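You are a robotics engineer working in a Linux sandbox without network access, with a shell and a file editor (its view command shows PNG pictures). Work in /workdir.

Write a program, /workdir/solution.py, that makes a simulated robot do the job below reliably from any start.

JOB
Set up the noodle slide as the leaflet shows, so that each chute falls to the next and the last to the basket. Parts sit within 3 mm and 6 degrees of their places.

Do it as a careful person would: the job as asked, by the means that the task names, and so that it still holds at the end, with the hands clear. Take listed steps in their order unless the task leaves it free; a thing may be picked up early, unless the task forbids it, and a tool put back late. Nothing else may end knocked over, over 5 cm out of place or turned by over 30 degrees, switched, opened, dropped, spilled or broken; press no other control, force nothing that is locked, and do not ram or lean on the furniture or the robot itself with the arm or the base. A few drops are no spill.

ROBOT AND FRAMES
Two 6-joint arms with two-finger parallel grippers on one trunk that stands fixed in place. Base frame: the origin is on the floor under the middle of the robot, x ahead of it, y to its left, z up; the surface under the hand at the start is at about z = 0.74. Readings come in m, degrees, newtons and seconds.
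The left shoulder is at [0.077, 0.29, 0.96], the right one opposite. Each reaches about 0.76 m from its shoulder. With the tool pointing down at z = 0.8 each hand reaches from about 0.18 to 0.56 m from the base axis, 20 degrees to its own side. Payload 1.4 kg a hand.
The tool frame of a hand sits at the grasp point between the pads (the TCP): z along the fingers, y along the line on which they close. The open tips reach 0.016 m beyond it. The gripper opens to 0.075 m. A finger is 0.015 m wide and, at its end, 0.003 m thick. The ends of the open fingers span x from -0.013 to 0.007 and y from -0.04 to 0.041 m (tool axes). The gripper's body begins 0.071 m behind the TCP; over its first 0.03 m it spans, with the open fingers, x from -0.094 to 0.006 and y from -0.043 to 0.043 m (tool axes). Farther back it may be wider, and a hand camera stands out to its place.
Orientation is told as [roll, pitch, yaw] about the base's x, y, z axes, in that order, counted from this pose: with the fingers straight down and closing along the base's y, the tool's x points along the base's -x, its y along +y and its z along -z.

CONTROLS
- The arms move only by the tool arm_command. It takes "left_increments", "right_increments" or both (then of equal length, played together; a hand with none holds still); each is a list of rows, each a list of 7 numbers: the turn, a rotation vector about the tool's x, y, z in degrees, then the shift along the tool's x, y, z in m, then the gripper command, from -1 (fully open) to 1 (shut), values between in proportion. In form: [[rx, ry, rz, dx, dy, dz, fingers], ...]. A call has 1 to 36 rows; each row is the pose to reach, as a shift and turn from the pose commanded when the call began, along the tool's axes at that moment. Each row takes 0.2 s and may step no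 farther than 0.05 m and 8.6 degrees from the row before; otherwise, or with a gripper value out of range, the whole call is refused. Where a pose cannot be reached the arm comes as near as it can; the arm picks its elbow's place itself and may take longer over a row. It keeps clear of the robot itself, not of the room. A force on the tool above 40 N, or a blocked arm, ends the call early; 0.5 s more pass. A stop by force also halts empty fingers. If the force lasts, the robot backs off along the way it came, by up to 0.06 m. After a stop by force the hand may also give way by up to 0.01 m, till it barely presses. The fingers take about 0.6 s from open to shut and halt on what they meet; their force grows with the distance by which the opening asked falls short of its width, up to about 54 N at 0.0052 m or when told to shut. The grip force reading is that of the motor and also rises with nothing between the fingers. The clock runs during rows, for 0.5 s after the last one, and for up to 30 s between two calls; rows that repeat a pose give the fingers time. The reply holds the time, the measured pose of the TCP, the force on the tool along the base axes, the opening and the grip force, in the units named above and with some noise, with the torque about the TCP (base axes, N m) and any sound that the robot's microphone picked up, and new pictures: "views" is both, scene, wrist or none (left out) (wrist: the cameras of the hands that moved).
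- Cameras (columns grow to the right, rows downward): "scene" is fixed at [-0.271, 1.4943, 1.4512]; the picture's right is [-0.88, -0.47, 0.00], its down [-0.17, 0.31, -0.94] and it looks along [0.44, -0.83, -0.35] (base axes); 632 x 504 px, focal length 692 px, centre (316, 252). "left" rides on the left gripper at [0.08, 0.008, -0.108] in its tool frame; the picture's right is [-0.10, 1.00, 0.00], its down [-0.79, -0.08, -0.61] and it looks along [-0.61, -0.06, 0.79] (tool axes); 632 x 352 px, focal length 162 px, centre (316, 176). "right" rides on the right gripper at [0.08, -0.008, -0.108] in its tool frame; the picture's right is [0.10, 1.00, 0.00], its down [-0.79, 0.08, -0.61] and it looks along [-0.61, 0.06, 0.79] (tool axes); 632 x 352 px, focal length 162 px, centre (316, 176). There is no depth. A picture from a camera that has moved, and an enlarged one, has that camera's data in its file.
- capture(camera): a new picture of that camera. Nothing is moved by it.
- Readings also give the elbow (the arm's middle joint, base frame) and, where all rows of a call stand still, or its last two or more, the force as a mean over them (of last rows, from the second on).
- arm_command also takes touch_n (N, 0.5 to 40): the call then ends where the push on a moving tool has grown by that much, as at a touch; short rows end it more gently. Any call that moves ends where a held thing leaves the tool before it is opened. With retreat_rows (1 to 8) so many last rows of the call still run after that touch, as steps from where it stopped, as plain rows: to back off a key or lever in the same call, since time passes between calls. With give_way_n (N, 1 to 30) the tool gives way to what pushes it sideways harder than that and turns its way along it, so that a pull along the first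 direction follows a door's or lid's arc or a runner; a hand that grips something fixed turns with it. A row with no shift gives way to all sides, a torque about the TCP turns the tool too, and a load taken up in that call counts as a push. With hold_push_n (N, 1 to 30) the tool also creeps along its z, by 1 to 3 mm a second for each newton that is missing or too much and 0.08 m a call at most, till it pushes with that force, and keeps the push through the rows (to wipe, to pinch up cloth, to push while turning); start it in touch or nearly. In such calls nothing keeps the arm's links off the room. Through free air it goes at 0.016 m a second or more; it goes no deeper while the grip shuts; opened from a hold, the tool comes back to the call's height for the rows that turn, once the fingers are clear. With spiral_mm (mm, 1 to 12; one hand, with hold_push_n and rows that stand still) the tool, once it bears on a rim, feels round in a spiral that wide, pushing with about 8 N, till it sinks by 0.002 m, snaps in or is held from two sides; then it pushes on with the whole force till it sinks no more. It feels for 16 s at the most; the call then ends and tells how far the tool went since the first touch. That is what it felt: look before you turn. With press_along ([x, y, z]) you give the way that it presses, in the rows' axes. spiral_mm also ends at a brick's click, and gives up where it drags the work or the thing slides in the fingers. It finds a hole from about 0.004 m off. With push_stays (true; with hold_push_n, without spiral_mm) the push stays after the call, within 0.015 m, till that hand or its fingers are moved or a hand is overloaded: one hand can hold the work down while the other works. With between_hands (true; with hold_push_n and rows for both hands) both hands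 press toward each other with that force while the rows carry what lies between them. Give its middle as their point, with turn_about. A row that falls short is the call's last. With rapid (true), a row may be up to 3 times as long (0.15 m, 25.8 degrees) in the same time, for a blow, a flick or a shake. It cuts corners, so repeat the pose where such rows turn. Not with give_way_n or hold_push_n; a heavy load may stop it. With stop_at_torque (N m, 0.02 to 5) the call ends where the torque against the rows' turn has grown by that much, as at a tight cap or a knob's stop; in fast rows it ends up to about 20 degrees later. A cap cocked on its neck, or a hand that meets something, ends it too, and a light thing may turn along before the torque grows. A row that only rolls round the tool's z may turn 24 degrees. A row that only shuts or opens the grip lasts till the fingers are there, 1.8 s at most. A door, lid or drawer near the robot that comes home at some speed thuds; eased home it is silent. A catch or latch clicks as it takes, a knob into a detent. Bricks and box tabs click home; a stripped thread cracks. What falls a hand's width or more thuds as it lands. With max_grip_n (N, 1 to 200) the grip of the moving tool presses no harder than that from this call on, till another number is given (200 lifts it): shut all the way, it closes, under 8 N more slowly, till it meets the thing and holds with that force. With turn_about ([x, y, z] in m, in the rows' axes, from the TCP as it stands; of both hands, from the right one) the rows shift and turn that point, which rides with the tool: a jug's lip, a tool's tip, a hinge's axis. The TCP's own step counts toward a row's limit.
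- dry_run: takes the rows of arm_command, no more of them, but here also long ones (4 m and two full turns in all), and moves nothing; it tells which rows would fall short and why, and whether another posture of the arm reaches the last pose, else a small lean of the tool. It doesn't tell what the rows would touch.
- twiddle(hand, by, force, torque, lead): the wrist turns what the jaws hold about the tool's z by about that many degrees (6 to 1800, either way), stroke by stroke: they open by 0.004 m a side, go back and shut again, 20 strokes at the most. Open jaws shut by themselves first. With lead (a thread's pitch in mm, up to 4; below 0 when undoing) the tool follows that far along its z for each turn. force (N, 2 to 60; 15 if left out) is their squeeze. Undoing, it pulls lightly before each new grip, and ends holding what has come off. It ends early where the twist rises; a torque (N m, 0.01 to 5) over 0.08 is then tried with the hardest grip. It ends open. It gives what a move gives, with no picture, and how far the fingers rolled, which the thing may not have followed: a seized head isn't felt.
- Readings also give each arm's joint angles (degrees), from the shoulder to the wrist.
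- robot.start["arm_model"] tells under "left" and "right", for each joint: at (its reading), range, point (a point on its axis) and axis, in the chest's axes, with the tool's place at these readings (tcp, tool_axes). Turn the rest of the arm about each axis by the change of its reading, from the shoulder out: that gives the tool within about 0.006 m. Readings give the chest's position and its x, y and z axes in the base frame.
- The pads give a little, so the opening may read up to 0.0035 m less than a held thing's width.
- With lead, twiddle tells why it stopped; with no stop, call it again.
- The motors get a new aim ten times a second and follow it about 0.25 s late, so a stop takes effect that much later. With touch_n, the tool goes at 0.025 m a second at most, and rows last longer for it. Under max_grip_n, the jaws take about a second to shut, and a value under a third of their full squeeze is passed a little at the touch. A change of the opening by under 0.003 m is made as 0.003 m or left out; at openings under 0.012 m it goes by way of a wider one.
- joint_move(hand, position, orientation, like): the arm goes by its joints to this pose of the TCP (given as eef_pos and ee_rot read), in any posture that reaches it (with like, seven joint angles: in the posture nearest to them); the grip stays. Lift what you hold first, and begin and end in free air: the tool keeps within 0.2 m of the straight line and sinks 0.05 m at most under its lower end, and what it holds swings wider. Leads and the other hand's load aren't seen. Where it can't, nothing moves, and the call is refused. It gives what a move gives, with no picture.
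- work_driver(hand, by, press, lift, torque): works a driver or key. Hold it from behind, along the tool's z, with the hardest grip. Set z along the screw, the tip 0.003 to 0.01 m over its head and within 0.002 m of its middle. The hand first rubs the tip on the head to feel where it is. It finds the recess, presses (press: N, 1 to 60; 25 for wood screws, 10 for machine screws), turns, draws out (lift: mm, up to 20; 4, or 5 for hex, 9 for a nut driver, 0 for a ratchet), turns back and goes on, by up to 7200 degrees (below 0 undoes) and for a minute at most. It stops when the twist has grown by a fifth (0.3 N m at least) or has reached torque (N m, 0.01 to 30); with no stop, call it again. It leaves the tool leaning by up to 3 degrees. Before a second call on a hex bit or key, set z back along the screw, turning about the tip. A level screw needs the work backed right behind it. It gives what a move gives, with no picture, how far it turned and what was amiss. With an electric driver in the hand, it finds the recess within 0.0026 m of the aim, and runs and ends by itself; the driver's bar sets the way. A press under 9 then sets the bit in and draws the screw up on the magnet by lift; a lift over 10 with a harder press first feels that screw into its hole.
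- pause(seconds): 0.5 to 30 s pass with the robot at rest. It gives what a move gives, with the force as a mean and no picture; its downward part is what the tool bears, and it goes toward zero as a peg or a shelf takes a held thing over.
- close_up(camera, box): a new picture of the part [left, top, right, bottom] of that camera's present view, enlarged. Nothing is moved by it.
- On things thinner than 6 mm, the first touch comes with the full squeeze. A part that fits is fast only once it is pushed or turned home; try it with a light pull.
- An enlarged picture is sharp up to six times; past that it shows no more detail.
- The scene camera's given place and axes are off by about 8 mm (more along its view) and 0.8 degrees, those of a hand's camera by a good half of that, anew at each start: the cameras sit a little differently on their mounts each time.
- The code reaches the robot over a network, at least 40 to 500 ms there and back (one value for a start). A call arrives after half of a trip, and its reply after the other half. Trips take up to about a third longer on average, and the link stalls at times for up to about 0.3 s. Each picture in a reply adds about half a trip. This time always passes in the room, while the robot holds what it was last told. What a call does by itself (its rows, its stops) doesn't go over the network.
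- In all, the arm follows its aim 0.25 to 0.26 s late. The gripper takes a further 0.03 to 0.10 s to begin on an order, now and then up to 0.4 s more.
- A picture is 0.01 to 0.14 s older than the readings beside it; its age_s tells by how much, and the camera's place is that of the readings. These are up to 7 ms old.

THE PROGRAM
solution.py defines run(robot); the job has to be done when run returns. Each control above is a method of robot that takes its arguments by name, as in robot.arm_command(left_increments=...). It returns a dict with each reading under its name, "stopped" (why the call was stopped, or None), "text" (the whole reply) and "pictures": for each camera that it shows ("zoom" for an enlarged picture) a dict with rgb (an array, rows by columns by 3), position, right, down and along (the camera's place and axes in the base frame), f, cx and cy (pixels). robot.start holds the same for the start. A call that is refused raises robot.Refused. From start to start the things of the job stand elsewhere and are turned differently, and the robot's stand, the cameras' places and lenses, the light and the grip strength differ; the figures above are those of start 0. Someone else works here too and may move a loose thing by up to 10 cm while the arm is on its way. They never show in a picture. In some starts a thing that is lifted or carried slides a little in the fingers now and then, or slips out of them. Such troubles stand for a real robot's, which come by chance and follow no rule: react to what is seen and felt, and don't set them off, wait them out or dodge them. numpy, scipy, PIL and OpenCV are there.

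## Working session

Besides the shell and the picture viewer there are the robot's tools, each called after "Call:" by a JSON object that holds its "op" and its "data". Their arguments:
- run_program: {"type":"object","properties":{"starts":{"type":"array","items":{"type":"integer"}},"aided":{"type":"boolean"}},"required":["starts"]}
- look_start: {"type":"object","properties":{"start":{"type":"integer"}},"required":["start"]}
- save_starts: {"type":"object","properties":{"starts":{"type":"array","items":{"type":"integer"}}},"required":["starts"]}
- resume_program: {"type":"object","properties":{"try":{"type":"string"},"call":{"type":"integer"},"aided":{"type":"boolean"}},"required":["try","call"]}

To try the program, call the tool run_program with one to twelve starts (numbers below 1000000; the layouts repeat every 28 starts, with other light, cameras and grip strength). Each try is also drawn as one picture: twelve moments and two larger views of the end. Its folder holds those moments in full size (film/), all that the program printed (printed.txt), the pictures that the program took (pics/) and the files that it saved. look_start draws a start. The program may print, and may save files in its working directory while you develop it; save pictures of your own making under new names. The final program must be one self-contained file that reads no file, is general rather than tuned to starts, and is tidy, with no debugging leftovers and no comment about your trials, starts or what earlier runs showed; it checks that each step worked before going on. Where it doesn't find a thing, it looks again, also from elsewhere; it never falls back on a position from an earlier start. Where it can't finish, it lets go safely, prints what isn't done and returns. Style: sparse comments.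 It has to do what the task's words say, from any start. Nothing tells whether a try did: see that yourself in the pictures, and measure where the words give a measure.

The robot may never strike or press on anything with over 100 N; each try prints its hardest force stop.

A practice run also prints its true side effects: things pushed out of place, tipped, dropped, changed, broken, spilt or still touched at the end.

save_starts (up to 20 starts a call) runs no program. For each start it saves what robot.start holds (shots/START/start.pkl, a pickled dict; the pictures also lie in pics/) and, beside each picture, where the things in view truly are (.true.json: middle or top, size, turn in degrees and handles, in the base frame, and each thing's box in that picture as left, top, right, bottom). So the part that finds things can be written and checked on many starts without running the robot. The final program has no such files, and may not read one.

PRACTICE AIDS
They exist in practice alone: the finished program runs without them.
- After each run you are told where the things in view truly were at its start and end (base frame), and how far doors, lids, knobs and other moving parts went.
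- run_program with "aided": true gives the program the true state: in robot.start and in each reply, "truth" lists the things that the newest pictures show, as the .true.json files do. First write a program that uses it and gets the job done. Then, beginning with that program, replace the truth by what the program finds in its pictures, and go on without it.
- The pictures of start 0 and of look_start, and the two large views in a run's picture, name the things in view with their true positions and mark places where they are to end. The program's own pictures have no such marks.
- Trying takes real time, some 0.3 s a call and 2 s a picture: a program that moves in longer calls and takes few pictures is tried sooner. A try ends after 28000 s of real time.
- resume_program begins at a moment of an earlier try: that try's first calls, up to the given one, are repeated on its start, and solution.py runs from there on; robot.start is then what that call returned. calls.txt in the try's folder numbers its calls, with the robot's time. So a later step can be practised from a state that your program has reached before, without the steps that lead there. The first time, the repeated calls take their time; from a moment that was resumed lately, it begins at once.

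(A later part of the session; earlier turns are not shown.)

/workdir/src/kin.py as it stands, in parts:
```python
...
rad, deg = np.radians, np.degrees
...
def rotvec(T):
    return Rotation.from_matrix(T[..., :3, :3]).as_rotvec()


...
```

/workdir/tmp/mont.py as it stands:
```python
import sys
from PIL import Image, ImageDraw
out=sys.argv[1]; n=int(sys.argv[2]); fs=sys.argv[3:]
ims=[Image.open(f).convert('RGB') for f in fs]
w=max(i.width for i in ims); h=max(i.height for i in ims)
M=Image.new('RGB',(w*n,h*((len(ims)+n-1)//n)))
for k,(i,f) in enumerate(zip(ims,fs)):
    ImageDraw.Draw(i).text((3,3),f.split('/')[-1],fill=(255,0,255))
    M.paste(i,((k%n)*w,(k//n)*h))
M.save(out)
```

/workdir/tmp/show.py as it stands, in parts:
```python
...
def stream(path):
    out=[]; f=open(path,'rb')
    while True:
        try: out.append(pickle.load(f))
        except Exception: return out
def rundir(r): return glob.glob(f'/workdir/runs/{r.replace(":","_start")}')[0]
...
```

```bash
cd /workdir; cat src/job.py src/dev.py
```

```text
# ----------------------------------------------------------------------- the job

PATIENCE = 40
OVERVIEW = [140, 0, 492, 196]
VANTAGES = (0.34, 0.06), (0.47, 0.15), (0.34, 0.26), (0.5, 0.33), (0.34, 0.42), (0.47, 0.51)
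GLANCES = (-0.08, 0.08, 0.92, -70, 5), (-0.12, 0, 0.92, 20, 10), (-0.14, 0.03, 0.89, -20, 45), (-0.03, 0.03, 0.9, -10, 30)


def misfit(T, seat):
    """Shift and turn from the seat to T, in the room's axes."""
    return np.r_[T[:3, 3] - seat[:3, 3], rotvec(T[:3, :3] @ seat[:3, :3].T)]


def displaced(T, d):
    return pose(rot(d[3:]) @ T[:3, :3], T[:3, 3] + d[:3])


class Job:
    def __init__(self, robot):
        self.belief, self.rng = Belief(), np.random.default_rng(0)
        self.arms = [Arm(robot, side, self.belief) for side in ('left', 'right')]
        camera = Body(camera_of(robot.start['pictures']['scene']))
        self.scene = Eye(robot, 'scene', self.belief.add(camera, spread([0.008, 0.008, 0.015], 0.8)))
        self.base, self.slots = Part(BASE, np.eye(4)), leaflet_steps()
        self.things, self.shunned, self.surveys, self.stop, self.origin = [], [], 0, None, None
        self.stale, self.fresh, self.lost, self.checked = True, False, False, False

    def solids(self, without=None):
        return FURNITURE + [block for thing in self.things if thing is not without for block in thing.solids()]

    def fitted(self):
        return [slot.part for slot in self.slots if slot.part]

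    def loose(self):
        return [thing for thing in self.things if thing.kind in STOCK and thing.parent is None]

    def support(self, slot):
        return slot.on.part if slot.on else self.base

    def seat(self, slot):
        """Where the slot is now; the way round is taken from the base, for its support may have gone in turned."""
        T, home = self.support(slot).place(), self.base.place() @ (slot.on.home if slot.on else np.eye(4))
        turned_back = T @ self.support(slot).kind.turns
        return turned_back[norm(offset(home, turned_back)[:, 3:]).argmin()] @ slot.T

    def go(self, arm, goal):
        for other in self.arms:
            if other is not arm and np.abs(other.q - other.parking).max() > rad(8):
                self.travel(other, other.parking)
        self.travel(arm, goal)

    def travel(self, arm, goal):
        for margin in 0.022, 0.014, 0.007:
            path = route(arm, goal, max(arm.width, arm.opening), self.solids(arm.held), margin, self.rng)
            if path is not None:
                say('  go', arm.side, len(path), margin, where(arm.fk(goal)))  #DBG
                return arm.follow(*path[:, None])
        raise Setback('no clear way')

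    def vantage(self, arm, p, heading, lean):
        """Takes the camera to look from about there; False if that cannot be done."""
        q = arm.ik(pose(hand_axes(rad(heading), rad(lean + np.arange(0, 45, 3))), np.add(p, np.outer([0, 0.04, 0.08], EZ))[:, None]))
        q = q[arm.margin(q) > rad(6)]
        q = q[gaps(arm, q, OPEN, self.solids()) > 0.025] if len(q) else q
        if len(q):
            arm.opening = OPEN
            self.go(arm, q[0])
        return len(q) > 0

    def scene_view(self, points):
        self.belief.loosen(self.scene.camera, spread(0.0003, 0.02))
        screen = [b for a in self.arms for b in (a.hand, a.fingers, Body(np.eye(4), CAMERA_HOUSING, a.hand))]
        return View(self.scene.picture(self.scene.whole.box_round(points)), self.scene.camera, self.scene.whole.grey, screen)

    def look(self, views, sought, reaches):
        self.belief.fit(views, self.things, sought, reaches)
        snap(self, views, sought)  #DBG

    # ---- getting the bearings

    def find_base(self, view):
        blue = likeness(view.smooth, view.grey)[..., BLUE] > 0.6
        labels, count = ndimage.label(ndimage.binary_opening(blue, np.ones((3, 3))))
        before, tries = self.belief.save(), []
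        for label in 1 + np.argsort(-np.bincount(labels.ravel())[1:])[:2]:
            points = view.on_level(np.argwhere(labels == label)[:, ::-1], TABLE + 0.015)
            middle, _, angle = cv2.minAreaRect(points[:, :2].astype(np.float32))
            for turn in range(4):
                self.base.T = upright((*middle, TABLE), rad(angle + 90 * turn))
                self.belief.add(self.base, spread([0.03, 0.03, 0.0002], [0.03, 0.03, 8]))
                self.belief.fit([view], [self.base] + self.fitted(), [self.base], (60, 30, 12, 4))
                tries.append((self.base.match * (self.base.seen > 150), self.belief.save()))
                self.belief.restore(before)
        match, best = max(tries + [(0, before)], key=lambda t: t[0])
        say('base', [round(t[0], 2) for t in tries])  #DBG
        self.belief.restore(best if match > 0.7 else before)
        return match > 0.7

    def calibrate(self):
        """Learns the errors of joints and cameras by looking at the base from several sides."""
        for arm in self.arms:
            for x, y in (0.33, 0.1), (0.3, 0), (0.38, 0.2):
                self.vantage(arm, (x, y * arm.sign, 1.01), -20 * arm.sign, 15)
                if self.things or self.find_base(arm.view(box=[105, 0, 527, 234])):
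                    break
            else:
                raise Setback('the base is not to be seen')
            self.things = [self.base]
            self.look([arm.view(self.base.corners(0.03))], [self.base], (60, 30, 12, 4))
            x, y = self.base.T[:2, 3]
            for dx, dy, z, heading, lean in GLANCES:
                if self.vantage(arm, (x + dx, y + dy * arm.sign, z), heading * arm.sign, lean):
                    self.look([arm.view(self.base.corners(0.02))], [self.base], (40, 16, 6, 3))
            view = arm.view(apply(arm.tool, CORNERS * (0.01, 0.05, 0.02)))
            view.screen = []
            self.belief.fit([view], [arm.fingers], [arm.fingers], (24, 10, 4))
            say('calibrated', arm.side, self.base.match, arm.fingers.match, deg(arm.joints.error), where(self.base.T))  #DBG
            self.vantage(arm, (0.34, 0.06 * arm.sign, 1.01), 0, 15)

    def check_base(self):
        for arm in self.arms:
            self.travel(arm, arm.parking)
        before = self.belief.save()
        self.belief.loosen(self.base, spread([0.002, 0.002, 0], [0, 0, 0.5]))
        self.look([self.scene_view(self.base.corners(0.05))], [self.base], (60, 24, 10, 4))
        say('scene', self.base.match, self.base.seen, where(self.base.T))  #DBG
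        if self.base.match < 0.6:
            self.belief.restore(before)
            self.find_base(self.scene_view(self.base.corners(0.12)))
        self.lost = False

    def look_round(self, vantages):
        """Views from above, each with a camera of its own that stays where it was."""
        self.check_base()
        views = []
        for arm in self.arms:
            for x, y in vantages + self.rng.uniform(-0.03, 0.03, (len(vantages), 2)) * (self.surveys > 0):
                if self.vantage(arm, (x, y * arm.sign, 1.01), 0, 15):
                    views.append(arm.view(box=OVERVIEW))
                    self.look(views[-1:], [self.base], (16, 8, 3))
                    views[-1].camera = self.belief.freeze(arm.eye.camera)
                    views[-1].screen = [Body(inv(arm.eye.camera.T), b.shape, views[-1].camera) for b in (arm.hand, arm.fingers)]
            self.travel(arm, arm.parking)
        self.forget(*self.loose())
        self.review(views + [self.scene_view(np.r_[self.base.corners(0.08), self.base.corners() + 0.26 * EZ])])
        self.belief.drop(*[view.camera for view in views])
        return views

    def survey(self):
        """Finds the trays, the leaflet and all parts that are not in place."""
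        survey = Survey(self.look_round(VANTAGES), (0.2, -0.75), (0.85, 0.8))
        self.things = [thing for thing in self.things if thing.kind not in FIXTURES]
        for kind in FIXTURES + (CHUTE, POST, CUP, BASKET, PUMP, SPOUT, DISH, RISER):
            missing = STOCK.get(kind, 1) - sum(thing.kind is kind for thing in self.things)
            find(survey, self.things, kind, missing, 0.6 if self.surveys % 2 == 0 else 0.5)
        self.surveys, self.stale, self.fresh = self.surveys + 1, False, True

    def forget(self, *parts):
        self.belief.drop(*parts)
        self.things = [thing for thing in self.things if thing not in parts]

    def seated(self, slot, part):
        seat, ways = self.seat(slot), part.place() @ part.kind.turns
        d = misfit(ways[norm(offset(seat, ways)[:, 3:]).argmin()], seat)
        say('  seated?', slot.name, mmdeg(d), part.match, part.seen, true_of(part, self.base))  #DBG
        return norm(d[:2]) < 0.003 and d[2] < 0.002 and norm(d[3:5]) < rad(5) and (abs(d[5]) < rad(6) or part.kind.round)

    def take_stock(self, slot, views):
        """Looks for a part in or on a slot; False if there is none."""
        seat, part = self.seat(slot), Part(slot.kind, np.eye(4))
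        doubt = level_doubt(seat, [0.001, 0.001, 0.002], [1.5, 1.5, 2])
        settle(views, self.things, part, moved(seat, np.outer([0, 0.5, 1], slot.kind.entry * EZ)), doubt, (16, 8, 4))
        say('  stock', slot.name, part.match, part.seen)  #DBG
        if part.match < 0.5 or part.seen < 40:
            return False
        self.things.append(self.belief.add(part, doubt))
        self.look(views, [part] + self.support(slot).chain(), (5, 3))
        if self.seated(slot, part):
            self.belief.hang(part, self.support(slot))
            slot.part = part
        return True

    def review(self, views):
        """Goes through the slots, from the bottom up, to see which are filled."""
        self.look(views, [self.base] + self.fitted(), (8, 4))
        for slot in self.slots:
            if slot.part and (slot.on and not slot.on.part or slot.part.seen > 60 and slot.part.match < 0.35 or not self.seated(slot, slot.part)):
                say('GONE', slot.name, slot.part.match, slot.part.seen)  #DBG
                self.forget(slot.part)
                slot.part, self.stale = None, True
        for slot in self.slots:
            if not slot.part and self.support(slot):
                self.take_stock(slot, views)

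    # ---- handling

    def inspect(self, arm, part):
        """Measures a part from above, and sees whether its neighbours are still where they were."""
        centre = apply(part.T, part.shape.middle)
        way = unit((centre - arm.root) * (1, 1, 0))
        above = (*(centre - 0.02 * way)[:2], max(part.corners()[:, 2].max() + 0.07, TABLE + 0.14))
        self.vantage(arm, above, deg(math.atan2(way[1], way[0])), 0)
        before, view = part.T, arm.view(part.corners(0.02))
        turns = upright((0, 0, 0), rad([0, 30, -30] if len(part.kind.turns) == 4 else [0]))
        doubt = level_doubt(before, [0.005, 0.005, 0.0012], [1, 1, 6]) + spread(0, [0, 0, 8])
        settle([view], self.things, part, before @ turns, doubt, (40, 20, 8, 4))
        say('  inspect', part.match, part.seen, mmdeg(offset(before, part.T)), where(part.T), true_of(part, self.base))  #DBG
        if part.match < 0.55:
            snap(self, [view], [part])  #DBG
            part.T, self.stale = before, True
            raise Setback('the %s is not where it was' % part.kind.name)
        self.belief.add(part, doubt)
        self.look([view], [part], (6, 3))
        near = [other for other in self.loose() if other is not part and norm((other.T - part.T)[:2, 3]) < 0.17]
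        if near and not self.fresh:
            view = arm.view(np.concatenate([other.corners(0.01) for other in near]))
            for other in near:
                copy = settle([view], [t for t in self.things if t is not other], Part(other.kind, other.T), [other.T],
                              level_doubt(other.T, [0.004, 0.004, 0.001], [1, 1, 5]), (16, 8, 4))
                say('  near', other.kind.name, copy.match, copy.seen)  #DBG
                if copy.seen > 50 and copy.match < 0.35:
                    self.stale = True
                    raise Setback('the %s has been moved' % other.kind.name)

    def pick(self, arm, part, g):
        kind = part.kind
        arm.opening = kind.openings[g]
        self.go(arm, arm.solve(part.T @ kind.grasps[g] @ shift(z=-BACK)))
        before, view, saved = part.T, arm.view(part.corners(0.015)), self.belief.save()
        self.belief.loosen(part, level_doubt(part.T, [0.0015, 0.0015, 0.0005], 0.3))
        self.look([view], [part], (24, 10, 4))
        change, tool = offset(before, part.T), part.T @ kind.grasps[g]
        say('  close', part.match, part.seen, mmdeg(change), where(part.T), true_of(part, self.base))  #DBG
        if part.match < 0.5:
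            self.shunned.append((arm, before @ kind.grasps[g]))
            self.belief.restore(saved)
            self.belief.drop(part)
            raise Setback('the %s is not seen clearly' % kind.name)
        if norm(change[:3]) > 0.007 or norm(change[3:]) > rad(5):
            return
        self.shunned.append((arm, tool))
        near = tool @ shift(z=-0.025)
        arm.straight(near, pace=0.012, rest=3)
        bias = -misfit(arm.tool, near)
        for _ in range(3):
            arm.straight(displaced(tool, bias), pace=0.006, rest=3)
            miss = misfit(arm.tool, tool)
            say('  reach', mmdeg(bias), mmdeg(miss))  #DBG
            if norm(miss[:3]) < 0.002:
                break
            bias -= 0.7 * miss
        arm.grip(0, kind.force)
        say('  width', 1000 * arm.width, 1000 * kind.widths[g])  #DBG
        if abs(arm.width - kind.widths[g]) > 0.005:
            arm.grip(kind.openings[g])
            self.belief.drop(part)
            raise Setback('the %s is not in the fingers' % kind.name)
        arm.held, arm.held_width, self.origin, self.fresh = part, arm.width, part.T, False
        self.belief.hang(part, arm.fingers)
        self.belief.loosen(part, felt_at(part.T, spread([0.0008, 0.002, 0.0005], [2, 0.7, 2])))
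        before = part.T
        self.look([arm.view(part.corners(0.005))], [part], (20, 10, 4))
        say('  gripped', part.match, mmdeg(offset(inv(before), inv(part.T))), sd(self.belief.doubt_of(part, arm.fingers)))  #DBG
        arm.straight(moved(displaced(tool, bias), (kind.entry + LIFT) * EZ), pace=0.008, rest=0)

    def measure(self, arm, seat, supports, first):
        """Measures the load against its place, with the hand's camera and the scene's."""
        part = arm.held
        points = np.r_[part.corners(0.006), apply(seat, CORNERS * 0.025)]
        views = [arm.view(points), self.scene_view(points)] + ([arm.view(self.base.corners(0.01))] if first else [])
        self.belief.loosen(self.base, spread([0.0003, 0.0003, 0], [0, 0, 0.1]))
        before, saved = part.T, self.belief.save()
        pixels = views[0].project(part.corners())
        slide = level_doubt(part.place(), [0.001, 0.001, 0.003], 0) + felt_at(part.T, spread([0.002, 0.0003, 0.002], [1, 5, 1]))
        cast_about(views[:1], self.things, part, slide, 60)
        fit(views[:1], self.things, [part], [part], slide / 4, (8, 4))
        slid, after = norm(views[0].project(part.corners()) - pixels).mean() / views[0].f * 0.13, part.T
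        say('  in hand', part.match, 1000 * slid, mmdeg(offset(inv(before), inv(after))))  #DBG
        self.belief.restore(saved)
        if slid > 0.001:
            part.T = after
        self.belief.loosen(part, slide * (1 if slid > 0.001 else 0.01))
        self.look(views, [part] + supports, (24, 10, 5, 3) if first else (10, 5, 3))
        say('  measured', *['%.2f/%d' % (b.match, b.seen) for b in [part] + supports], mmdeg(offset(inv(before), inv(part.T))), sd(self.belief.doubt_of(part, supports[0])), true_of(part, self.base))  #DBG
        if self.base.seen > 100 and self.base.match < 0.45:
            self.belief.restore(saved)
            self.stale = self.lost = True
            raise Setback('the base is not where it was')

    def lower(self, arm, seat, entry, slack, supports):
        """Brings the load home from above; `seat` tells where that is by what is known now."""
        part, bias, looked = arm.held, np.zeros(6), False

        def at(height):
            return displaced(moved(seat(), height * EZ), bias) @ inv(part.T)

        def miss():
            return misfit(part.place(), seat())

        def aligned(leave):
            return norm(miss()[:2]) < leave * slack and norm(miss()[3:]) < leave * rad(2.6)

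        self.measure(arm, seat(), supports, True)
        for n in range(16):  # the joints stick, so each correction takes a fresh run-up
            height, leave = entry + (0.005 if n else 0.01), 0.38 + 0.035 * n
            arm.straight(at(height + 0.014), at(height), pace=0.006)
            say('  rehearse', 1000 * height, mmdeg(miss()), aligned(leave), arm.force)  #DBG
            if n and aligned(leave + 0.1) and not looked and slack < 0.005:
                self.measure(arm, seat(), supports, False)
                looked = True
            if n and aligned(leave) and miss()[2] > entry + 0.001:
                while aligned(leave + 0.2) and miss()[2] > entry + 0.002 and height > entry - 0.004:
                    height -= 0.003
                    arm.straight(at(height), pace=0.006, rest=3)
                    say('  creep', 1000 * height, mmdeg(miss()), arm.force)  #DBG
                if aligned(leave + 0.2):
                    break
            bias -= (miss() - np.r_[height * EZ, 0, 0, 0]) * (0.7 if n else 1)
        lag, push = miss()[2] - height, 0.006 if entry == PEG_HEIGHT / 1000 else 0.003
        while miss()[2] > 0.0005 and miss()[2] - height < lag + push:
            lag, height = min(lag, miss()[2] - height), height - 0.003
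            arm.straight(at(height), pace=0.006, rest=2)
            say('  step', 1000 * height, mmdeg(miss()), arm.force)  #DBG
        if miss()[2] > 0.002 and slack < 0.005:
            self.shaken(arm, supports)
            self.measure(arm, seat(), supports, False)
            say('  pressed', mmdeg(miss()))  #DBG
            if miss()[2] > entry - 0.004:
                arm.straight(at(entry + LIFT), pace=0.006)
                raise Setback('the %s did not go in' % part.kind.name)

    def shaken(self, arm, supports):
        self.belief.loosen(arm.hand, spread(0.001, 0.3))
        for body in supports:
            self.belief.loosen(body, spread([0.001, 0.001, 0], [0, 0, 0.3]) if body is self.base else spread([0.0004, 0.0004, 0.0002], [0.4, 0.4, 1]))

    def put(self, arm, slot):
        part, kind = arm.held, arm.held.kind
        solids, openings = self.solids(part), np.minimum(arm.held_width + np.array([0.019, 0.011]), OPEN)
        for rests in None, kind.rests[:kind is not RISER], kind.rests[1:]:
            stops = [self.stop] if rests is None else [self.origin] * (kind is not RISER) + spots(part, self.things, rests)
            if not stops:
                continue
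            seats = np.array([self.seat(slot) if stop is None else stop for stop in stops])[:, None] @ kind.turns
            tools = (seats @ inv(part.T)).reshape(-1, 4, 4)
            costs = np.array([rate(arm, tools, np.full(len(tools), o), kind.entry, solids) for o in openings]) + [[0], [2]]
            costs += 0.3 * norm(np.nan_to_num(arm.ik(tools))[:, 4:])
            if np.isfinite(costs.min()):
                break
        else:
            raise Setback('nowhere to put the %s' % kind.name)
        o, n, k = np.unravel_index(costs.argmin(), (2,) + seats.shape[:2])
        stop = stops[n]
        say('put', slot.name, 'slot' if stop is None else where(stop), costs.min())  #DBG

        def seat():
            return (self.seat(slot) if stop is None else stop) @ kind.turns[k]

        self.go(arm, arm.solve(moved(seat(), (kind.entry + LIFT) * EZ) @ inv(part.T)))
        supports = self.support(slot).chain() if stop is None else [self.base]
        self.lower(arm, seat, *((kind.entry, kind.slack) if stop is None else (0.003, 0.01)), supports)
        left_at = part.place()
        arm.grip(openings[o])
        arm.held = None
        self.belief.drop(part)
        part.parent, part.T = None, left_at
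        arm.straight(arm.tool @ shift(z=-BACK), pace=0.012)
        self.shunned = []
        if stop is not None:
            part.T = seat()
            return
        points = part.corners(0.02)
        views = [arm.view(points), self.scene_view(points)]
        self.shaken(arm, supports)
        self.look(views, supports, (16, 8, 4))
        self.forget(part)
        if not self.take_stock(slot, views):
            self.things.append(part)
            self.stale = True
        if not slot.part:
            raise Setback('the %s is not seated' % kind.name)

    def advance(self, slot):
        self.checked = False
        for arm in self.arms:
            if arm.held:
                return self.check_base() if self.lost else self.put(arm, slot)
        if self.stale:
            return self.survey()
        parts = [part for part in self.loose() if part.kind is slot.kind]
        astray = [part for part in parts if level_at(part.corners(), [self.base]) > TABLE and part.corners()[:, 2].min() > TABLE + 0.004]
        cost, stage = plan(self.arms, self.things, astray or parts, self.seat(slot), self.shunned)
        if stage is None:
            self.stale = True
            raise Setback('no %s within reach' % slot.kind.name)
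        part, arm, g, self.stop = stage
        say('PICK' if part in self.belief.bodies else '  aim', self.slots.index(slot), slot.name, arm.side, cost, where(part.T), 'lean', deg(np.arccos(-0.9999 * (part.T @ part.kind.grasps[g])[2, 2])), 1000 * part.kind.widths[g], self.stop is not None and where(self.stop))  #DBG
        if part in self.belief.bodies:
            self.pick(arm, part, g)
        else:
            self.inspect(arm, part)

    def recover(self):
        for arm in self.arms:
            if arm.held and arm.width < arm.held_width - 0.005:
                self.forget(arm.held)
                arm.held, self.stale = None, True
            if not arm.held and gaps(arm, arm.q[None], arm.width, self.solids())[0] < 0.01:
                arm.straight(arm.tool @ shift(z=-BACK), pace=0.012)

    def work(self):
        setbacks, troubled = 0, False
        while setbacks < PATIENCE:
            slot = next((slot for slot in self.slots if not slot.part), None)
            try:
                if troubled:
                    troubled = False
                    self.recover()
                elif not self.things:
                    self.calibrate()
                elif slot:
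                    self.advance(slot)
                elif not self.checked:
                    self.look_round(VANTAGES[:3])
                    self.checked = True
                else:
                    return
            except Setback as why:
                say('SETBACK', why)  #DBG
                setbacks, troubled = setbacks + 1, True
        print('Not in place:', ', '.join(slot.name for slot in self.slots if not slot.part))


def run(robot):
    Job(robot).work()


import pickle as _pickle, time as _time, io as _io
np.set_printoptions(precision=2,suppress=True,linewidth=220)
_LOG=[None]; _T0=_time.time(); DEV={'rounds':9,'calls':0,'pics':0,'truth':{}, 'time':0}
def say(*a):
    if _LOG[0] is None: _LOG[0]=open(DEV.get('logname','log.txt'),'w')
    print('[%d p%d %ds]'%(DEV['calls'],DEV['pics'],_time.time()-_T0),*[round(float(x),2) if isinstance(x,(float,np.floating)) else x for x in a],file=_LOG[0],flush=True)
def mmdeg(d): return (np.asarray(d)*[1000,1000,1000,57.3,57.3,57.3]).round(1)
def sd(C): return mmdeg(np.sqrt(np.diag(C)))
def where(T): return '(%.0f %.0f %.0f y%.0f t%.0f)'%(*(1000*T[:3,3]),deg(yaw_of(T)),deg(tilt_of(T)))
def keep(name,x): DEV.setdefault('kept',{}).setdefault(name,[]).append(x)
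class Recorder:
    def __init__(s,robot):
        s.robot,s.start,s.Refused,s.out=robot,robot.start,robot.Refused,open('calls.pkl','wb'); s.write('start',{},robot.start)
    def write(s,name,kw,r):
        d=dict(r); d['pictures']={k:{**p,'rgb':None} for k,p in (r.get('pictures') or {}).items()}
        _pickle.dump((name,kw,d),s.out); s.out.flush()
        if r.get('truth'): DEV['truth']=r['truth']
    def __getattr__(s,name):
        def call(**kw):
            r=getattr(s.robot,name)(**kw); DEV['calls']+=1; DEV['pics']+=len(r.get('pictures') or {}); s.write(name,kw,r)
            for p in (r.get('pictures') or {}).values(): p['n']=DEV['calls']
            if name=='arm_command':
                t=[l for l in r['text'].split('\n') if not l.startswith(('left_','right_','time','chest')) and 'joints allow' not in l and 'stops so far' not in l]
                if t or r['stopped']: say('  NOTE',r['stopped'],str(t)[:300])
            return r
        return call
PATIENCE=8
_run=run
def run(robot):
    try: _run(robot if DEV.get('replay') else Recorder(robot))
    except BaseException:
        import traceback; say(traceback.format_exc()); raise
    finally:
        if 'kept' in DEV and not DEV.get('replay'): _pickle.dump(DEV['kept'],open('kept.pkl','wb'))
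_NAMES={'post':'post piece','cup':'dipping cup','dish':'spring onion dish','pump':'water pump','basket':'noodle basket','chute':'bamboo chute','riser':'riser pipe','base':'noodle slide base'}
def true_of(part,base):
    """estimate minus truth, in the base's frame"""
    T=DEV['truth']; ts=[t for v in (T.values() if isinstance(T,dict) else [T]) for t in (v['things'] if isinstance(v,dict) else v)] if T else []
    for t in ts:
        if t['name']==_NAMES['base']: DEV['tb']=t
    ts=[t for t in ts if t['name']==_NAMES.get(part.kind.name)]
    if not ts or 'tb' not in DEV: return ''
    B=upright((*DEV['tb']['centre'][:2],0.74),rad(DEV['tb']['yaw'])); P=B@inv(base.place())@part.place(); c=apply(P,part.shape.middle)
    t=min(ts,key=lambda t:norm(c-t['centre']))
    return 'ERR(%.0f %.0f %.0f y%.0f t%.0f/%s)'%(*(1000*(c-t['centre'])),wrap(deg(yaw_of(P))-t['yaw'],360/len(part.kind.turns)),deg(tilt_of(P)),t.get('tilt'))
def snap(job,views,sought):
    if DEV.get('replay'): return
    if 'snaps' not in DEV: DEV['snaps']=open('snaps.pkl','wb')
    for v in views:
        scr=[('palm' if b.shape is PALM else 'cam' if b.shape is CAMERA_HOUSING else 2*abs(b.shape.points[:,1]).min(),b.place()) for b in v.screen]
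        _pickle.dump((v.n,v.camera.place(),v.f,v.centre,v.grey,scr,[(t.kind.name,t.place(),t in sought) for t in job.things]),DEV['snaps'])
    DEV['snaps'].flush()
```

```bash
cd /workdir; cat tmp/show.py tmp/z.py tmp/ed.py tmp/replay.py; cat tmp/util.py | head -60; ls runs | tail -30; ./sm 019
```

```text
# show.py run n n n ... : overlays of the fitted outlines (yellow = matched)
from util import *
import os
G=load('kin','shape','colour','fit','parts'); globals().update(G)
KINDS={k.name:k for k in (*STOCK,*FIXTURES,BASE)}
def stream(path):
    out=[]; f=open(path,'rb')
    while True:
        try: out.append(pickle.load(f))
        except Exception: return out
def rundir(r): return glob.glob(f'/workdir/runs/{r.replace(":","_start")}')[0]
_F={}
def picfile(d,n,k='zoom'):
    if n==0: return f'{d}/pics/000_{k}.png'
    if d not in _F:
        ns=[i for i,c in enumerate(stream(d+'/calls.pkl')) if i and c[2]['pictures']]
        fs=sorted({int(os.path.basename(f).split('_')[0]) for f in glob.glob(d+'/pics/*.png')}-{0})
        _F[d]=dict(zip(ns,fs))
    return f'{d}/pics/{_F[d][n]:03d}_{k}.png'
def scene_of(d,n,snaps=None):
    sn=[s for s in (snaps or stream(d+'/snaps.pkl')) if s[0]==n]
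    rgb=np.array(Image.open(picfile(d,n)).convert('RGB'))
    if not sn: return rgb,None,None
    _,T,f,c,grey,scr,ths=sn[-1]
    v=View(dict(rgb=rgb,f=f,cx=c[0]+.5,cy=c[1]+.5),Body(T),grey,[Body(P,PALM if k=='palm' else CAMERA_HOUSING if k=='cam' else fingers_shape(k)) for k,P in scr])
    things=[Part(KINDS[k],P) for k,P,_ in ths]
    return v,things,[t for t,x in zip(things,ths) if x[2]]
if __name__=='__main__':
    d=rundir(sys.argv[1]); snaps=stream(d+'/snaps.pkl'); ims=[]
    for n in map(int,sys.argv[2:]):
        v,things,sought=scene_of(d,n,snaps)
        im=v if things is None else overlay(G,v,things,sought)
        if im.shape[0]>352 and len(sys.argv)>4: im=cv2.resize(im,None,fx=352/504,fy=352/504,interpolation=cv2.INTER_AREA)
        cv2.putText(im,str(n),(4,16),0,0.6,(255,0,0),2); ims.append(im)
    mont(ims,2,'/workdir/tmp/a.png')
# z.py run n:x0,y0,x1,y1 ... enlarged crops with overlay
from show import *
d=rundir(sys.argv[1]); snaps=stream(d+'/snaps.pkl'); ims=[]
for a in sys.argv[2:]:
    n,b=a.split(':'); x0,y0,x1,y1=map(int,b.split(',')); v,things,sought=scene_of(d,int(n),snaps)
    k=640/(x1-x0); im=cv2.resize(v.rgb[y0:y1,x0:x1],None,fx=k,fy=k,interpolation=cv2.INTER_CUBIC)
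    for t in sought:
        o=Outline(v,t,things)
        if not len(o): continue
        o.search(4); w=o.pull(o.linearise()[0],1.0)[0]
        for p,x in zip(o.p,w): cv2.circle(im,tuple(np.round((p-(x0,y0)+.5)*k-.5).astype(int)),1,(255,255,0) if x>.5 else (255,0,255),-1)
    cv2.putText(im,n,(4,16),0,0.6,(255,0,0),2); ims.append(im)
mont(ims,2,'/workdir/tmp/a.png')
def sub(f,a,b,n=1):
    s=open(f'/workdir/src/{f}.py').read(); assert s.count(a)>=1,(f,a); open(f'/workdir/src/{f}.py','w').write(s.replace(a,b) if n==0 else s.replace(a,b,n))
def between(f,a,b,new):
    s=open(f'/workdir/src/{f}.py').read(); i=s.index(a); j=s.index(b,i) if b else len(s); open(f'/workdir/src/{f}.py','w').write(s[:i]+new+s[j:])
# replay.py run [own] : runs solution.py (or the run's own) on the recorded replies
from show import *
class Done(BaseException): pass
class Fake:
    class Refused(Exception): pass
    def __init__(s,d,until=1e9):
        s.d,s.calls,s.n,s.until=d,stream(d+'/calls.pkl'),0,until; s.start=s.fill(0)
    def fill(s,n):
        r=s.calls[n][2]
        for k,p in r['pictures'].items(): p['rgb']=np.array(Image.open(picfile(s.d,n,k)).convert('RGB')); p['n']=n
        return r
    def __getattr__(s,name):
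        def call(**kw):
            s.n+=1
            if s.n>=len(s.calls) or s.n>s.until: raise Done('end')
            if s.calls[s.n][0]!=name: raise Done('diverged at %d'%s.n)
            r=s.fill(s.n); D=s.G['DEV']; D['calls']=s.n; D['truth']=r.get('truth') or D['truth']; return r
        return call
def replay(r,own=False,until=1e9):
    d=rundir(r); g={'__name__':'sol'}; exec(compile(open(d+'/solution.py' if own else '/workdir/solution.py').read(),'solution.py','exec'),g)
    g['DEV'].update(replay=True,logname='/workdir/tmp/replay.log'); f=Fake(d,until); f.G=g; job=g['Job'](f)
    try: job.work()
    except Done as e: print(e)
    return job,g
if __name__=='__main__': replay(sys.argv[1],len(sys.argv)>2)
import sys, json, pickle, glob
sys.path.insert(0,'/workdir/src')
import numpy as np, cv2
from PIL import Image
np.set_printoptions(precision=4,suppress=True,linewidth=200)
def loadpic(path):
    d=json.load(open(path.replace('.png','.json')))
    d={k:(np.array(v) if isinstance(v,list) else v) for k,v in d.items()}
    d['rgb']=np.array(Image.open(path).convert('RGB')); return d
def mont(ims,n,out):
    h=max(i.shape[0] for i in ims); w=max(i.shape[1] for i in ims)
    M=np.zeros((h*((len(ims)+n-1)//n),w*n,3),np.uint8)
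    for k,i in enumerate(ims): M[(k//n)*h:(k//n)*h+i.shape[0],(k%n)*w:(k%n)*w+i.shape[1]]=i
    Image.fromarray(M).save(out)
SRC=['/workdir/src']
def load(*names):
    g={}
    for n in names: exec(compile(open(f'{SRC[0]}/{n}.py').read(),f'{SRC[0]}/{n}.py','exec'),g)
    return g
def campose(p):
    T=np.eye(4); R=np.c_[p['right'],p['down'],p['along']]; U,_,V=np.linalg.svd(R); T[:3,:3]=U@V; T[:3,3]=p['position']; return T
def overlay(G,view,bodies,sought=None,scale=1,crop=None):
    im=cv2.resize(view.rgb,None,fx=scale,fy=scale,interpolation=cv2.INTER_CUBIC)
    for b in (sought or bodies):
        o=G['Outline'](view,b,bodies)
        if not len(o): continue
        o.search(4); w,_=o.pull(np.zeros(len(o)),1.0)
        for p,ww in zip(o.p,w):
            q=np.round((p+0.5)*scale-0.5).astype(int)
            cv2.circle(im,tuple(int(v) for v in q),1 if scale>1 else 0,(255,255,0) if ww>0.5 else (255,0,255),-1)
    return im
006_start0
007_start0
008_start0
009_start0
010_start0
011_start0
012_start0
013_start0
015_start1
015_start12
015_start13
015_start4
015_start7
015_start9
016_start0
016_start10
016_start13
016_start2
016_start5
016_start7
017_start0
018_start0
018_start4
018_start7
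019_start0
019_start1
019_start13
019_start4
019_start5
019_start9
== 0 [428 p179 674s] 89 pump did not go in;236 post is not where it was;268 post is not where it was;300 post is not where it was;332 post is not where it was;364 post is not where it was;396 post is not where it was;428 post is not where it was;
== 1 [281 p124 540s] 99 basket is not seen clearly;101 basket is not where it was;131 no basket within reach;161 no basket within reach;191 no basket within reach;221 no basket within reach;251 no basket within reach;281 no basket within reach;
== 13 [664 p261 1040s] 214 post is not where it was;246 post is not where it was;278 post is not where it was;310 post is not where it was;342 post is not where it was;374 post is not where it was;533 post is not where it was;664 post is not where it was;
== 4 [512 p202 782s] 125 basket did not go in;207 cup did not go in;330 post is not where it was;362 post is not where it was;394 post is not where it was;426 post is not where it was;458 post is not where it was;512 post did not go in;
== 5 [587 p218 753s] 101 basket is not seen clearly;103 basket is not where it was;260 dish is not seated;292 dish is not seated;305 stopped in row 11 (left hand): the force on th;330 post is not where it was;360 GONE cup 0.88 548;527 post is not where it was;587 post did not go in;
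== 9 [631 p220 813s] 235 dish is not seated;425 post did not go in;510 chute is not seated;538 chute is not seated;568 chute is not seated;593 chute did not go in;611 chute did not go in;631 chute did not go in;
```

View /workdir/start0/pics/000_scene.png

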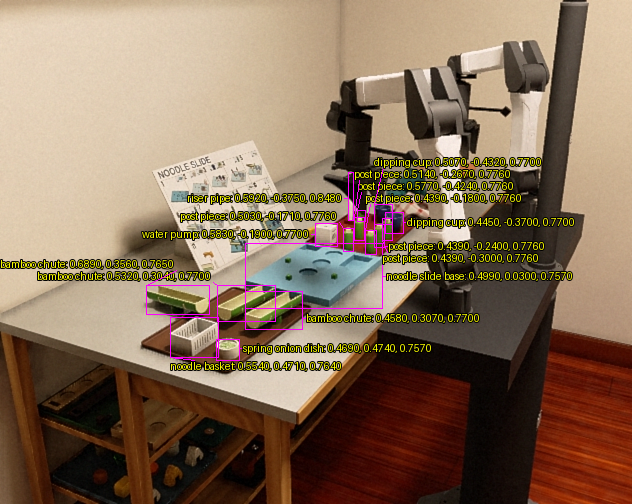

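```bash
cd /workdir; ./lg 019:0 228 237; ./lg 019:13 205 215 'inspect|aim'; ./lg 019:4 325 331 'inspect|aim'; ./lg 019:5 325 331 'inspect|aim';  cd tmp; python show.py 019:0 236 268; cp a.png b.png; python show.py 019:4 330 362; python mont.py a.png 1 b.png a.png
```

```text
228 step 0.5 [-0.1 -0.5 0.5 -0.1 0.1 0.1] [-1.3 -1.4 1.4]
229 step -2.5 [-0.2 -0.8 -0.3 -0.1 0.1 0.1] [1.1 -1.6 7.1]
233 stock dish 0.93 276
233 seated? dish [0. -0.4 0.1 -0.2 -0.1 -0.4] 0.92 278 ERR(-1 0 1 y6 t0/0)
233 aim 5 post right 0.0 (443 -301 747 y0 t0) lean 22.14 26.0 False
233 go left 2 0.02 (350 435 1173 y25 t105)
234 go right 1 0.02 (423 -301 880 y-0 t180)
236 inspect 0.51 172 [-1.9 -0.1 0.4 -0.4 0.3 -0.2] (441 -302 747 y-0 t1) ERR(0 -1 2 y0 t1/0)
236 SETBACK the post is not where it was
236 go left 1 0.02 (350 435 1173 y25 t105)
237 go right 1 0.02 (350 -435 1173 y-25 t105)
211 aim 5 post right 0.0 (431 -354 746 y-1 t0) lean 22.08 26.0 False
214 inspect 0.52 174 [-2.5 0.1 -0. -0.2 0.2 1.2] (428 -354 746 y0 t1) ERR(-6 1 1 y-0 t1/0)
327 aim 7 post right 0.23 (441 -305 746 y1 t0) lean 37.35 26.0 False
330 inspect 0.48 160 [-2.3 -0.4 0.2 -0.1 0.2 -1.1] (439 -305 747 y-0 t0) ERR(-4 0 2 y-0 t0/0)
327 aim 5 post right 0.0 (441 -290 746 y3 t0) lean 22.38 26.0 False
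330 inspect 0.48 164 [-1. 0.9 0.3 0.1 -0.8 -1.3] (440 -289 747 y1 t1) ERR(-2 1 2 y-1 t1/0)
```

View /workdir/tmp/a.png

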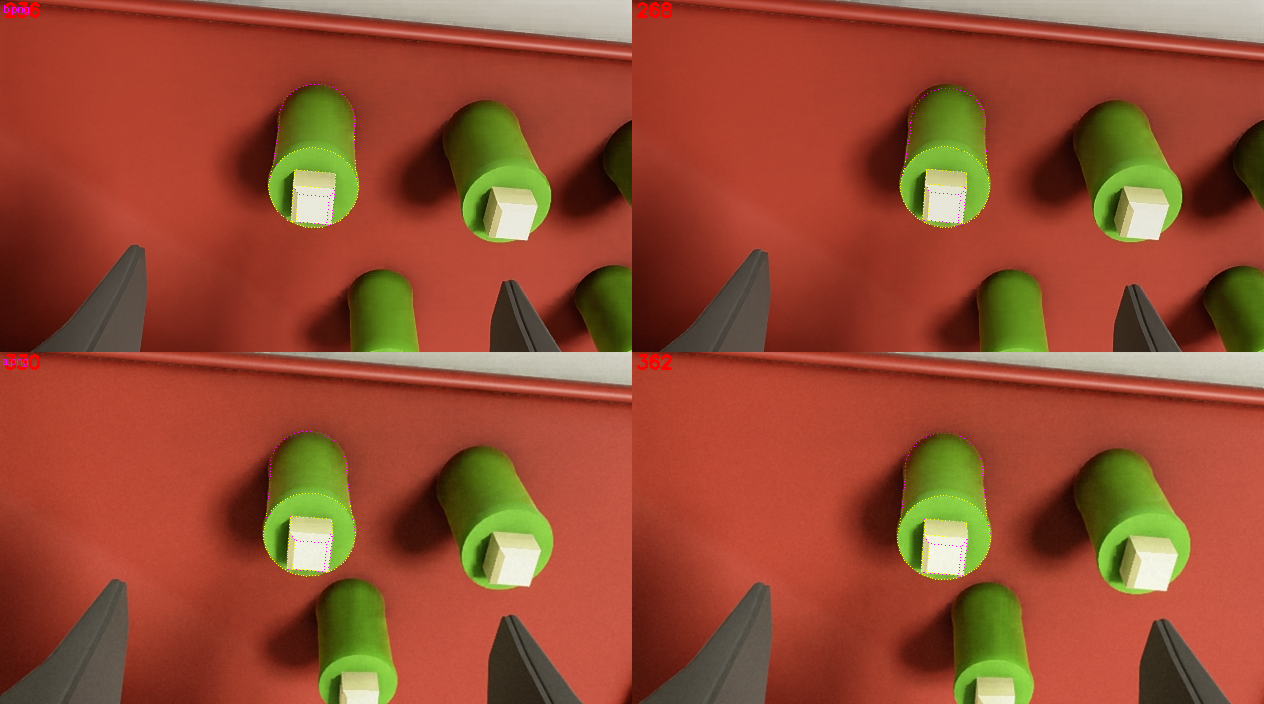

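```bash
cd /workdir; N=70 ./lg 019:9 405 512 'PICK|put|in hand|measured|step|creep|pressed|SETB|seated|stock'
```

```text
410 put post slot 0.0
414 in hand 0.81 0.22 [0.1 -0.1 -0.3 0.1 -0.8 0.2]
414 measured 0.84/257 0.91/268 0.98/376 [-0.1 -0. -0. -0.1 -0.1 -0.] [0.2 0.3 0.1 0.3 0.2 1.] ERR(-2 -0 1 y0 t1/1)
418 in hand 0.73 0.22 [0.2 0. -0.4 0.1 -0.5 0.4]
418 measured 0.78/214 0.89/193 0.94/280 [-0.1 0. 0. -0. -0.2 0.1] [0.2 0.3 0.1 0.3 0.2 0.8] ERR(-1 -0 0 y-0 t0/0)
419 creep 14.0 [0.4 0.7 13.4 -0.2 0.1 -0.2] [0.2 0. 1.4]
420 step 11.0 [0.9 0.6 12.3 -0.2 0. -0.2] [-1.1 0.6 1.7]
421 step 8.0 [3.4 0.1 11.4 -0.3 -0.7 -0.2] [-2.6 0.5 4.5]
422 step 5.0 [6. -0.9 11.2 -0.5 -1.3 -0.2] [-2.1 0.6 5.9]
424 in hand 0.88 0.17 [0.2 -0. -0.3 0.2 -0.5 0.4]
424 measured 0.81/191 0.93/184 0.99/228 [0. -0. -0.1 -0. -0.1 0.] [0.2 0.3 0.2 0.4 0.3 0.9] ERR(-2 -0 1 y0 t1/2)
424 pressed [6.7 -0.6 12.3 -0.4 -2.2 0.]
425 SETBACK the post did not go in
425 put post slot 0.01
429 in hand 0.88 0.29 [0.3 -0.2 -0.5 0.3 -0.8 -0.]
429 measured 0.87/238 0.90/268 0.96/337 [0. 0. -0.1 -0.1 0.1 -0.1] [0.2 0.3 0.1 0.3 0.2 0.8] ERR(-0 0 1 y-0 t1/1)
433 in hand 0.72 0.17 [0.1 0. 0. -0. -0.7 0.1]
433 measured 0.76/190 0.87/199 0.97/290 [-0.1 0. 0.1 -0.1 -0.2 -0.] [0.2 0.3 0.1 0.3 0.2 0.7] ERR(-1 0 1 y0 t1/1)
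435 creep 14.0 [0. -0.3 13.7 0.2 -0.2 -0.1] [0.1 0. 1.1]
436 step 11.0 [-0.5 -0.2 9.8 0.2 -0.1 -0.1] [-0.7 0.1 1.3]
437 step 8.0 [-0.6 -0.4 7. 0.2 -0.2 -0.1] [-0.4 0.5 2.]
438 step 5.0 [-0.6 0.3 4. 0.2 -0.1 -0.] [0.5 -0.5 1.5]
439 step 2.0 [-0.5 0.3 1.1 0.2 0. -0.] [-2.3 0.6 1.]
440 step -1.0 [-0.3 0.6 -0.4 0.2 -0.1 -0.] [-0.9 0.7 4.6]
444 stock post 0.84 276
444 seated? post [-0.5 0.7 0.4 -0.3 -0.4 0.2] 0.82 254 ERR(-1 1 1 y1 t0/0)
448 PICK 10 post right 0.58 (487 -188 746 y0 t1) lean 51.95 26.0 False
456 put post slot 0.14
460 in hand 0.95 0.38 [0.1 0. -0.4 0. -1.2 -0.1]
460 measured 0.93/253 0.90/249 0.98/198 [0.1 -0. -0.3 0.1 -0. 0.1] [0.2 0.2 0.1 0.2 0.2 1.1] ERR(0 0 0 y1 t1/0)
464 in hand 0.95 0.33 [-0.2 0. 0.1 -0. -1.4 -0.1]
464 measured 0.93/217 0.81/209 0.92/124 [0. -0. 0. 0.1 -0.2 0.] [0.2 0.1 0.1 0.2 0.2 1.] ERR(1 -0 1 y0 t0/0)
467 creep 14.0 [1.1 -0.2 15.5 0.4 -0.2 -0.2] [-1. -0.3 2.2]
468 creep 11.0 [1.3 0.1 12.9 0.4 -0.2 -0.1] [-0.1 -1.1 2.]
470 creep 14.0 [0.3 -0.2 14. 0.2 -0.3 0.2] [0.3 0.4 1.8]
471 creep 11.0 [0.6 0.1 11.6 0.2 -0.3 0.2] [-1.2 -0.1 1.2]
472 step 8.0 [0.3 0.7 8.4 0.2 -0.3 0.3] [-1.6 -0.6 2.2]
473 step 5.0 [-0.3 1.3 5.5 0.2 -0.2 0.4] [0.1 -0.2 2.1]
474 step 2.0 [-0.2 1.7 3.1 0.2 -0.2 0.4] [-0.2 0.4 2.6]
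475 step -1.0 [-0.1 1.4 0.2 0.4 -0.3 0.4] [-2.9 -1.4 2.5]
479 stock post 0.95 310
479 seated? post [0.1 -0.2 0.1 0.1 -0.3 1.3] 0.94 309 ERR(0 1 0 y1 t0/0)
482 PICK 11 middle chute left 0.1 (425 357 746 y-90 t2) lean 23.26 39.0 False
489 put middle chute slot 0.08
493 in hand 0.95 0.48 [-0.2 -0. -0.3 -0.2 -0.3 0.1]
493 measured 0.87/1116 0.98/109 0.00/1 0.81/387 [-0.3 0. -0.5 -1.3 -0.6 0.5] [0.5 0.4 0.2 0.3 0.2 0.8] ERR(-0 -0 1 y1 t2/2)
497 in hand 0.97 0.32 [0. -0. 0.1 0.2 0.2 -0.]
497 measured 0.83/847 0.95/127 0.00/1 0.87/195 [-0.1 -0. -0.1 0. -0.1 0.] [0.4 0.4 0.2 0.2 0.2 0.6] ERR(-0 0 1 y1 t0/1)
500 creep 14.0 [0.3 -0.5 15.7 0.2 -0.5 -0.3] [3.6 -0.6 0.6]
501 creep 11.0 [0.7 -0.1 13.2 0.2 -0.6 -0.2] [3.3 -1.1 0.4]
502 step 8.0 [-0.3 0.1 9.9 0.2 -0.3 -0.3] [3.9 -1.7 0.2]
503 step 5.0 [0.2 0.4 6.4 0.3 -0.5 -0.2] [1.5 -0.8 0.4]
504 step 2.0 [-0.5 0.1 3.3 0.3 -0.3 -0.3] [4.1 -1.5 0.2]
505 step -1.0 [-0.4 0. 0.6 0.3 -0.4 -0.3] [4. -2.1 0.4]
506 step -4.0 [0.9 0.1 -0.1 0.2 -0.7 -0.2] [1.6 -0.5 0.2]
510 stock middle chute 0.79 820
510 seated? middle chute [2.4 -1.8 -0.6 0.1 0.2 0.2] 0.81 788 ERR(0 -1 1 y1 t0/0)
510 SETBACK the chute is not seated
510 PICK 11 middle chute left 0.1 (529 169 862 y178 t0) lean 22.71 39.0 False
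```

```bash
cd /workdir/tmp; cat > q.py <<'E'
from show import *
d=rundir('019:9'); sn=stream(d+'/snaps.pkl')
for s in sn:
    if 490<=s[0]<=540:
        B=[P for k,P,_ in s[6] if k=='base'][0]
        print(s[0],[(k[0],(1000*(inv(B)@P)[:3,3]).round(1).tolist(),(deg(rotvec(inv(B)@P))[:2]).round(1).tolist()) for k,P,x in s[6] if x and k!='base' and abs((inv(B)@P)[0,3]+.095)<.02])
E
python q.py | cut -c1-200; python show.py 019:9 496 497 509 510
```

```text
491 [('c', [-95.4, 28.5, 161.4], [1.3, -1.2]), ('p', [-94.8, 24.9, 22.4], [-0.3, 0.2]), ('p', [-95.4, 24.6, 72.7], [-0.0, -0.1])]
492 [('c', [-95.4, 28.5, 161.4], [1.3, -1.2]), ('p', [-94.8, 24.9, 22.4], [-0.3, 0.2]), ('p', [-95.4, 24.6, 72.7], [-0.0, -0.1])]
493 [('c', [-95.4, 28.5, 161.4], [1.3, -1.2]), ('p', [-94.8, 24.9, 22.4], [-0.3, 0.2]), ('p', [-95.4, 24.6, 72.7], [-0.0, -0.1])]
496 [('c', [-94.8, 24.4, 139.2], [0.0, -0.4]), ('p', [-94.8, 24.9, 22.4], [-0.3, 0.2]), ('p', [-95.4, 24.6, 72.7], [-0.0, -0.0])]
497 [('c', [-94.8, 24.4, 139.2], [0.0, -0.4]), ('p', [-94.8, 24.9, 22.4], [-0.3, 0.2]), ('p', [-95.4, 24.6, 72.7], [-0.0, -0.0])]
509 [('p', [-94.9, 24.9, 22.4], [-0.1, 0.1]), ('p', [-95.6, 24.4, 72.7], [0.4, -0.3])]
510 [('p', [-94.9, 24.9, 22.4], [-0.1, 0.1]), ('p', [-95.6, 24.4, 72.7], [0.4, -0.3])]
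509 [('p', [-95.0, 25.0, 22.4], [-0.1, -0.1]), ('p', [-95.8, 24.5, 72.8], [0.5, -0.4]), ('c', [-94.4, 26.5, 122.2], [0.5, -0.0])]
510 [('p', [-95.0, 25.0, 22.4], [-0.1, -0.1]), ('p', [-95.8, 24.5, 72.8], [0.5, -0.4]), ('c', [-94.4, 26.5, 122.2], [0.5, -0.0])]
512 [('c', [-96.3, 27.0, 121.9], [0.7, 0.0])]
516 [('c', [-95.9, 28.5, 123.3], [0.9, 0.2])]
519 [('p', [-94.9, 24.9, 22.4], [-0.2, 0.1]), ('p', [-95.7, 24.5, 72.7], [0.4, -0.2]), ('c', [-96.5, 22.2, 156.0], [-0.3, -0.0])]
520 [('p', [-94.9, 24.9, 22.4], [-0.2, 0.1]), ('p', [-95.7, 24.5, 72.7], [0.4, -0.2]), ('c', [-96.5, 22.2, 156.0], [-0.3, -0.0])]
521 [('p', [-94.9, 24.9, 22.4], [-0.2, 0.1]), ('p', [-95.7, 24.5, 72.7], [0.4, -0.2]), ('c', [-96.5, 22.2, 156.0], [-0.3, -0.0])]
524 [('p', [-94.9, 24.9, 22.4], [-0.2, 0.1]), ('p', [-95.7, 24.5, 72.7], [0.3, -0.1]), ('c', [-95.1, 23.7, 139.2], [0.4, -0.2])]
525 [('p', [-94.9, 24.9, 22.4], [-0.2, 0.1]), ('p', [-95.7, 24.5, 72.7], [0.3, -0.1]), ('c', [-95.1, 23.7, 139.2], [0.4, -0.2])]
537 [('p', [-95.0, 25.0, 22.4], [-0.0, 0.0]), ('p', [-95.8, 24.3, 72.7], [0.7, -0.1])]
538 [('p', [-95.0, 25.0, 22.4], [-0.0, 0.0]), ('p', [-95.8, 24.3, 72.7], [0.7, -0.1])]
537 [('p', [-95.3, 25.0, 22.4], [-0.0, -0.1]), ('p', [-96.2, 24.2, 72.7], [0.8, -0.3]), ('c', [-94.5, 26.3, 122.0], [0.4, 0.1])]
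538 [('p', [-95.3, 25.0, 22.4], [-0.0, -0.1]), ('p', [-96.2, 24.2, 72.7], [0.8, -0.3]), ('c', [-94.5, 26.3, 122.0], [0.4, 0.1])]
540 [('c', [-94.6, 26.0, 121.6], [0.5, 0.2])]
```

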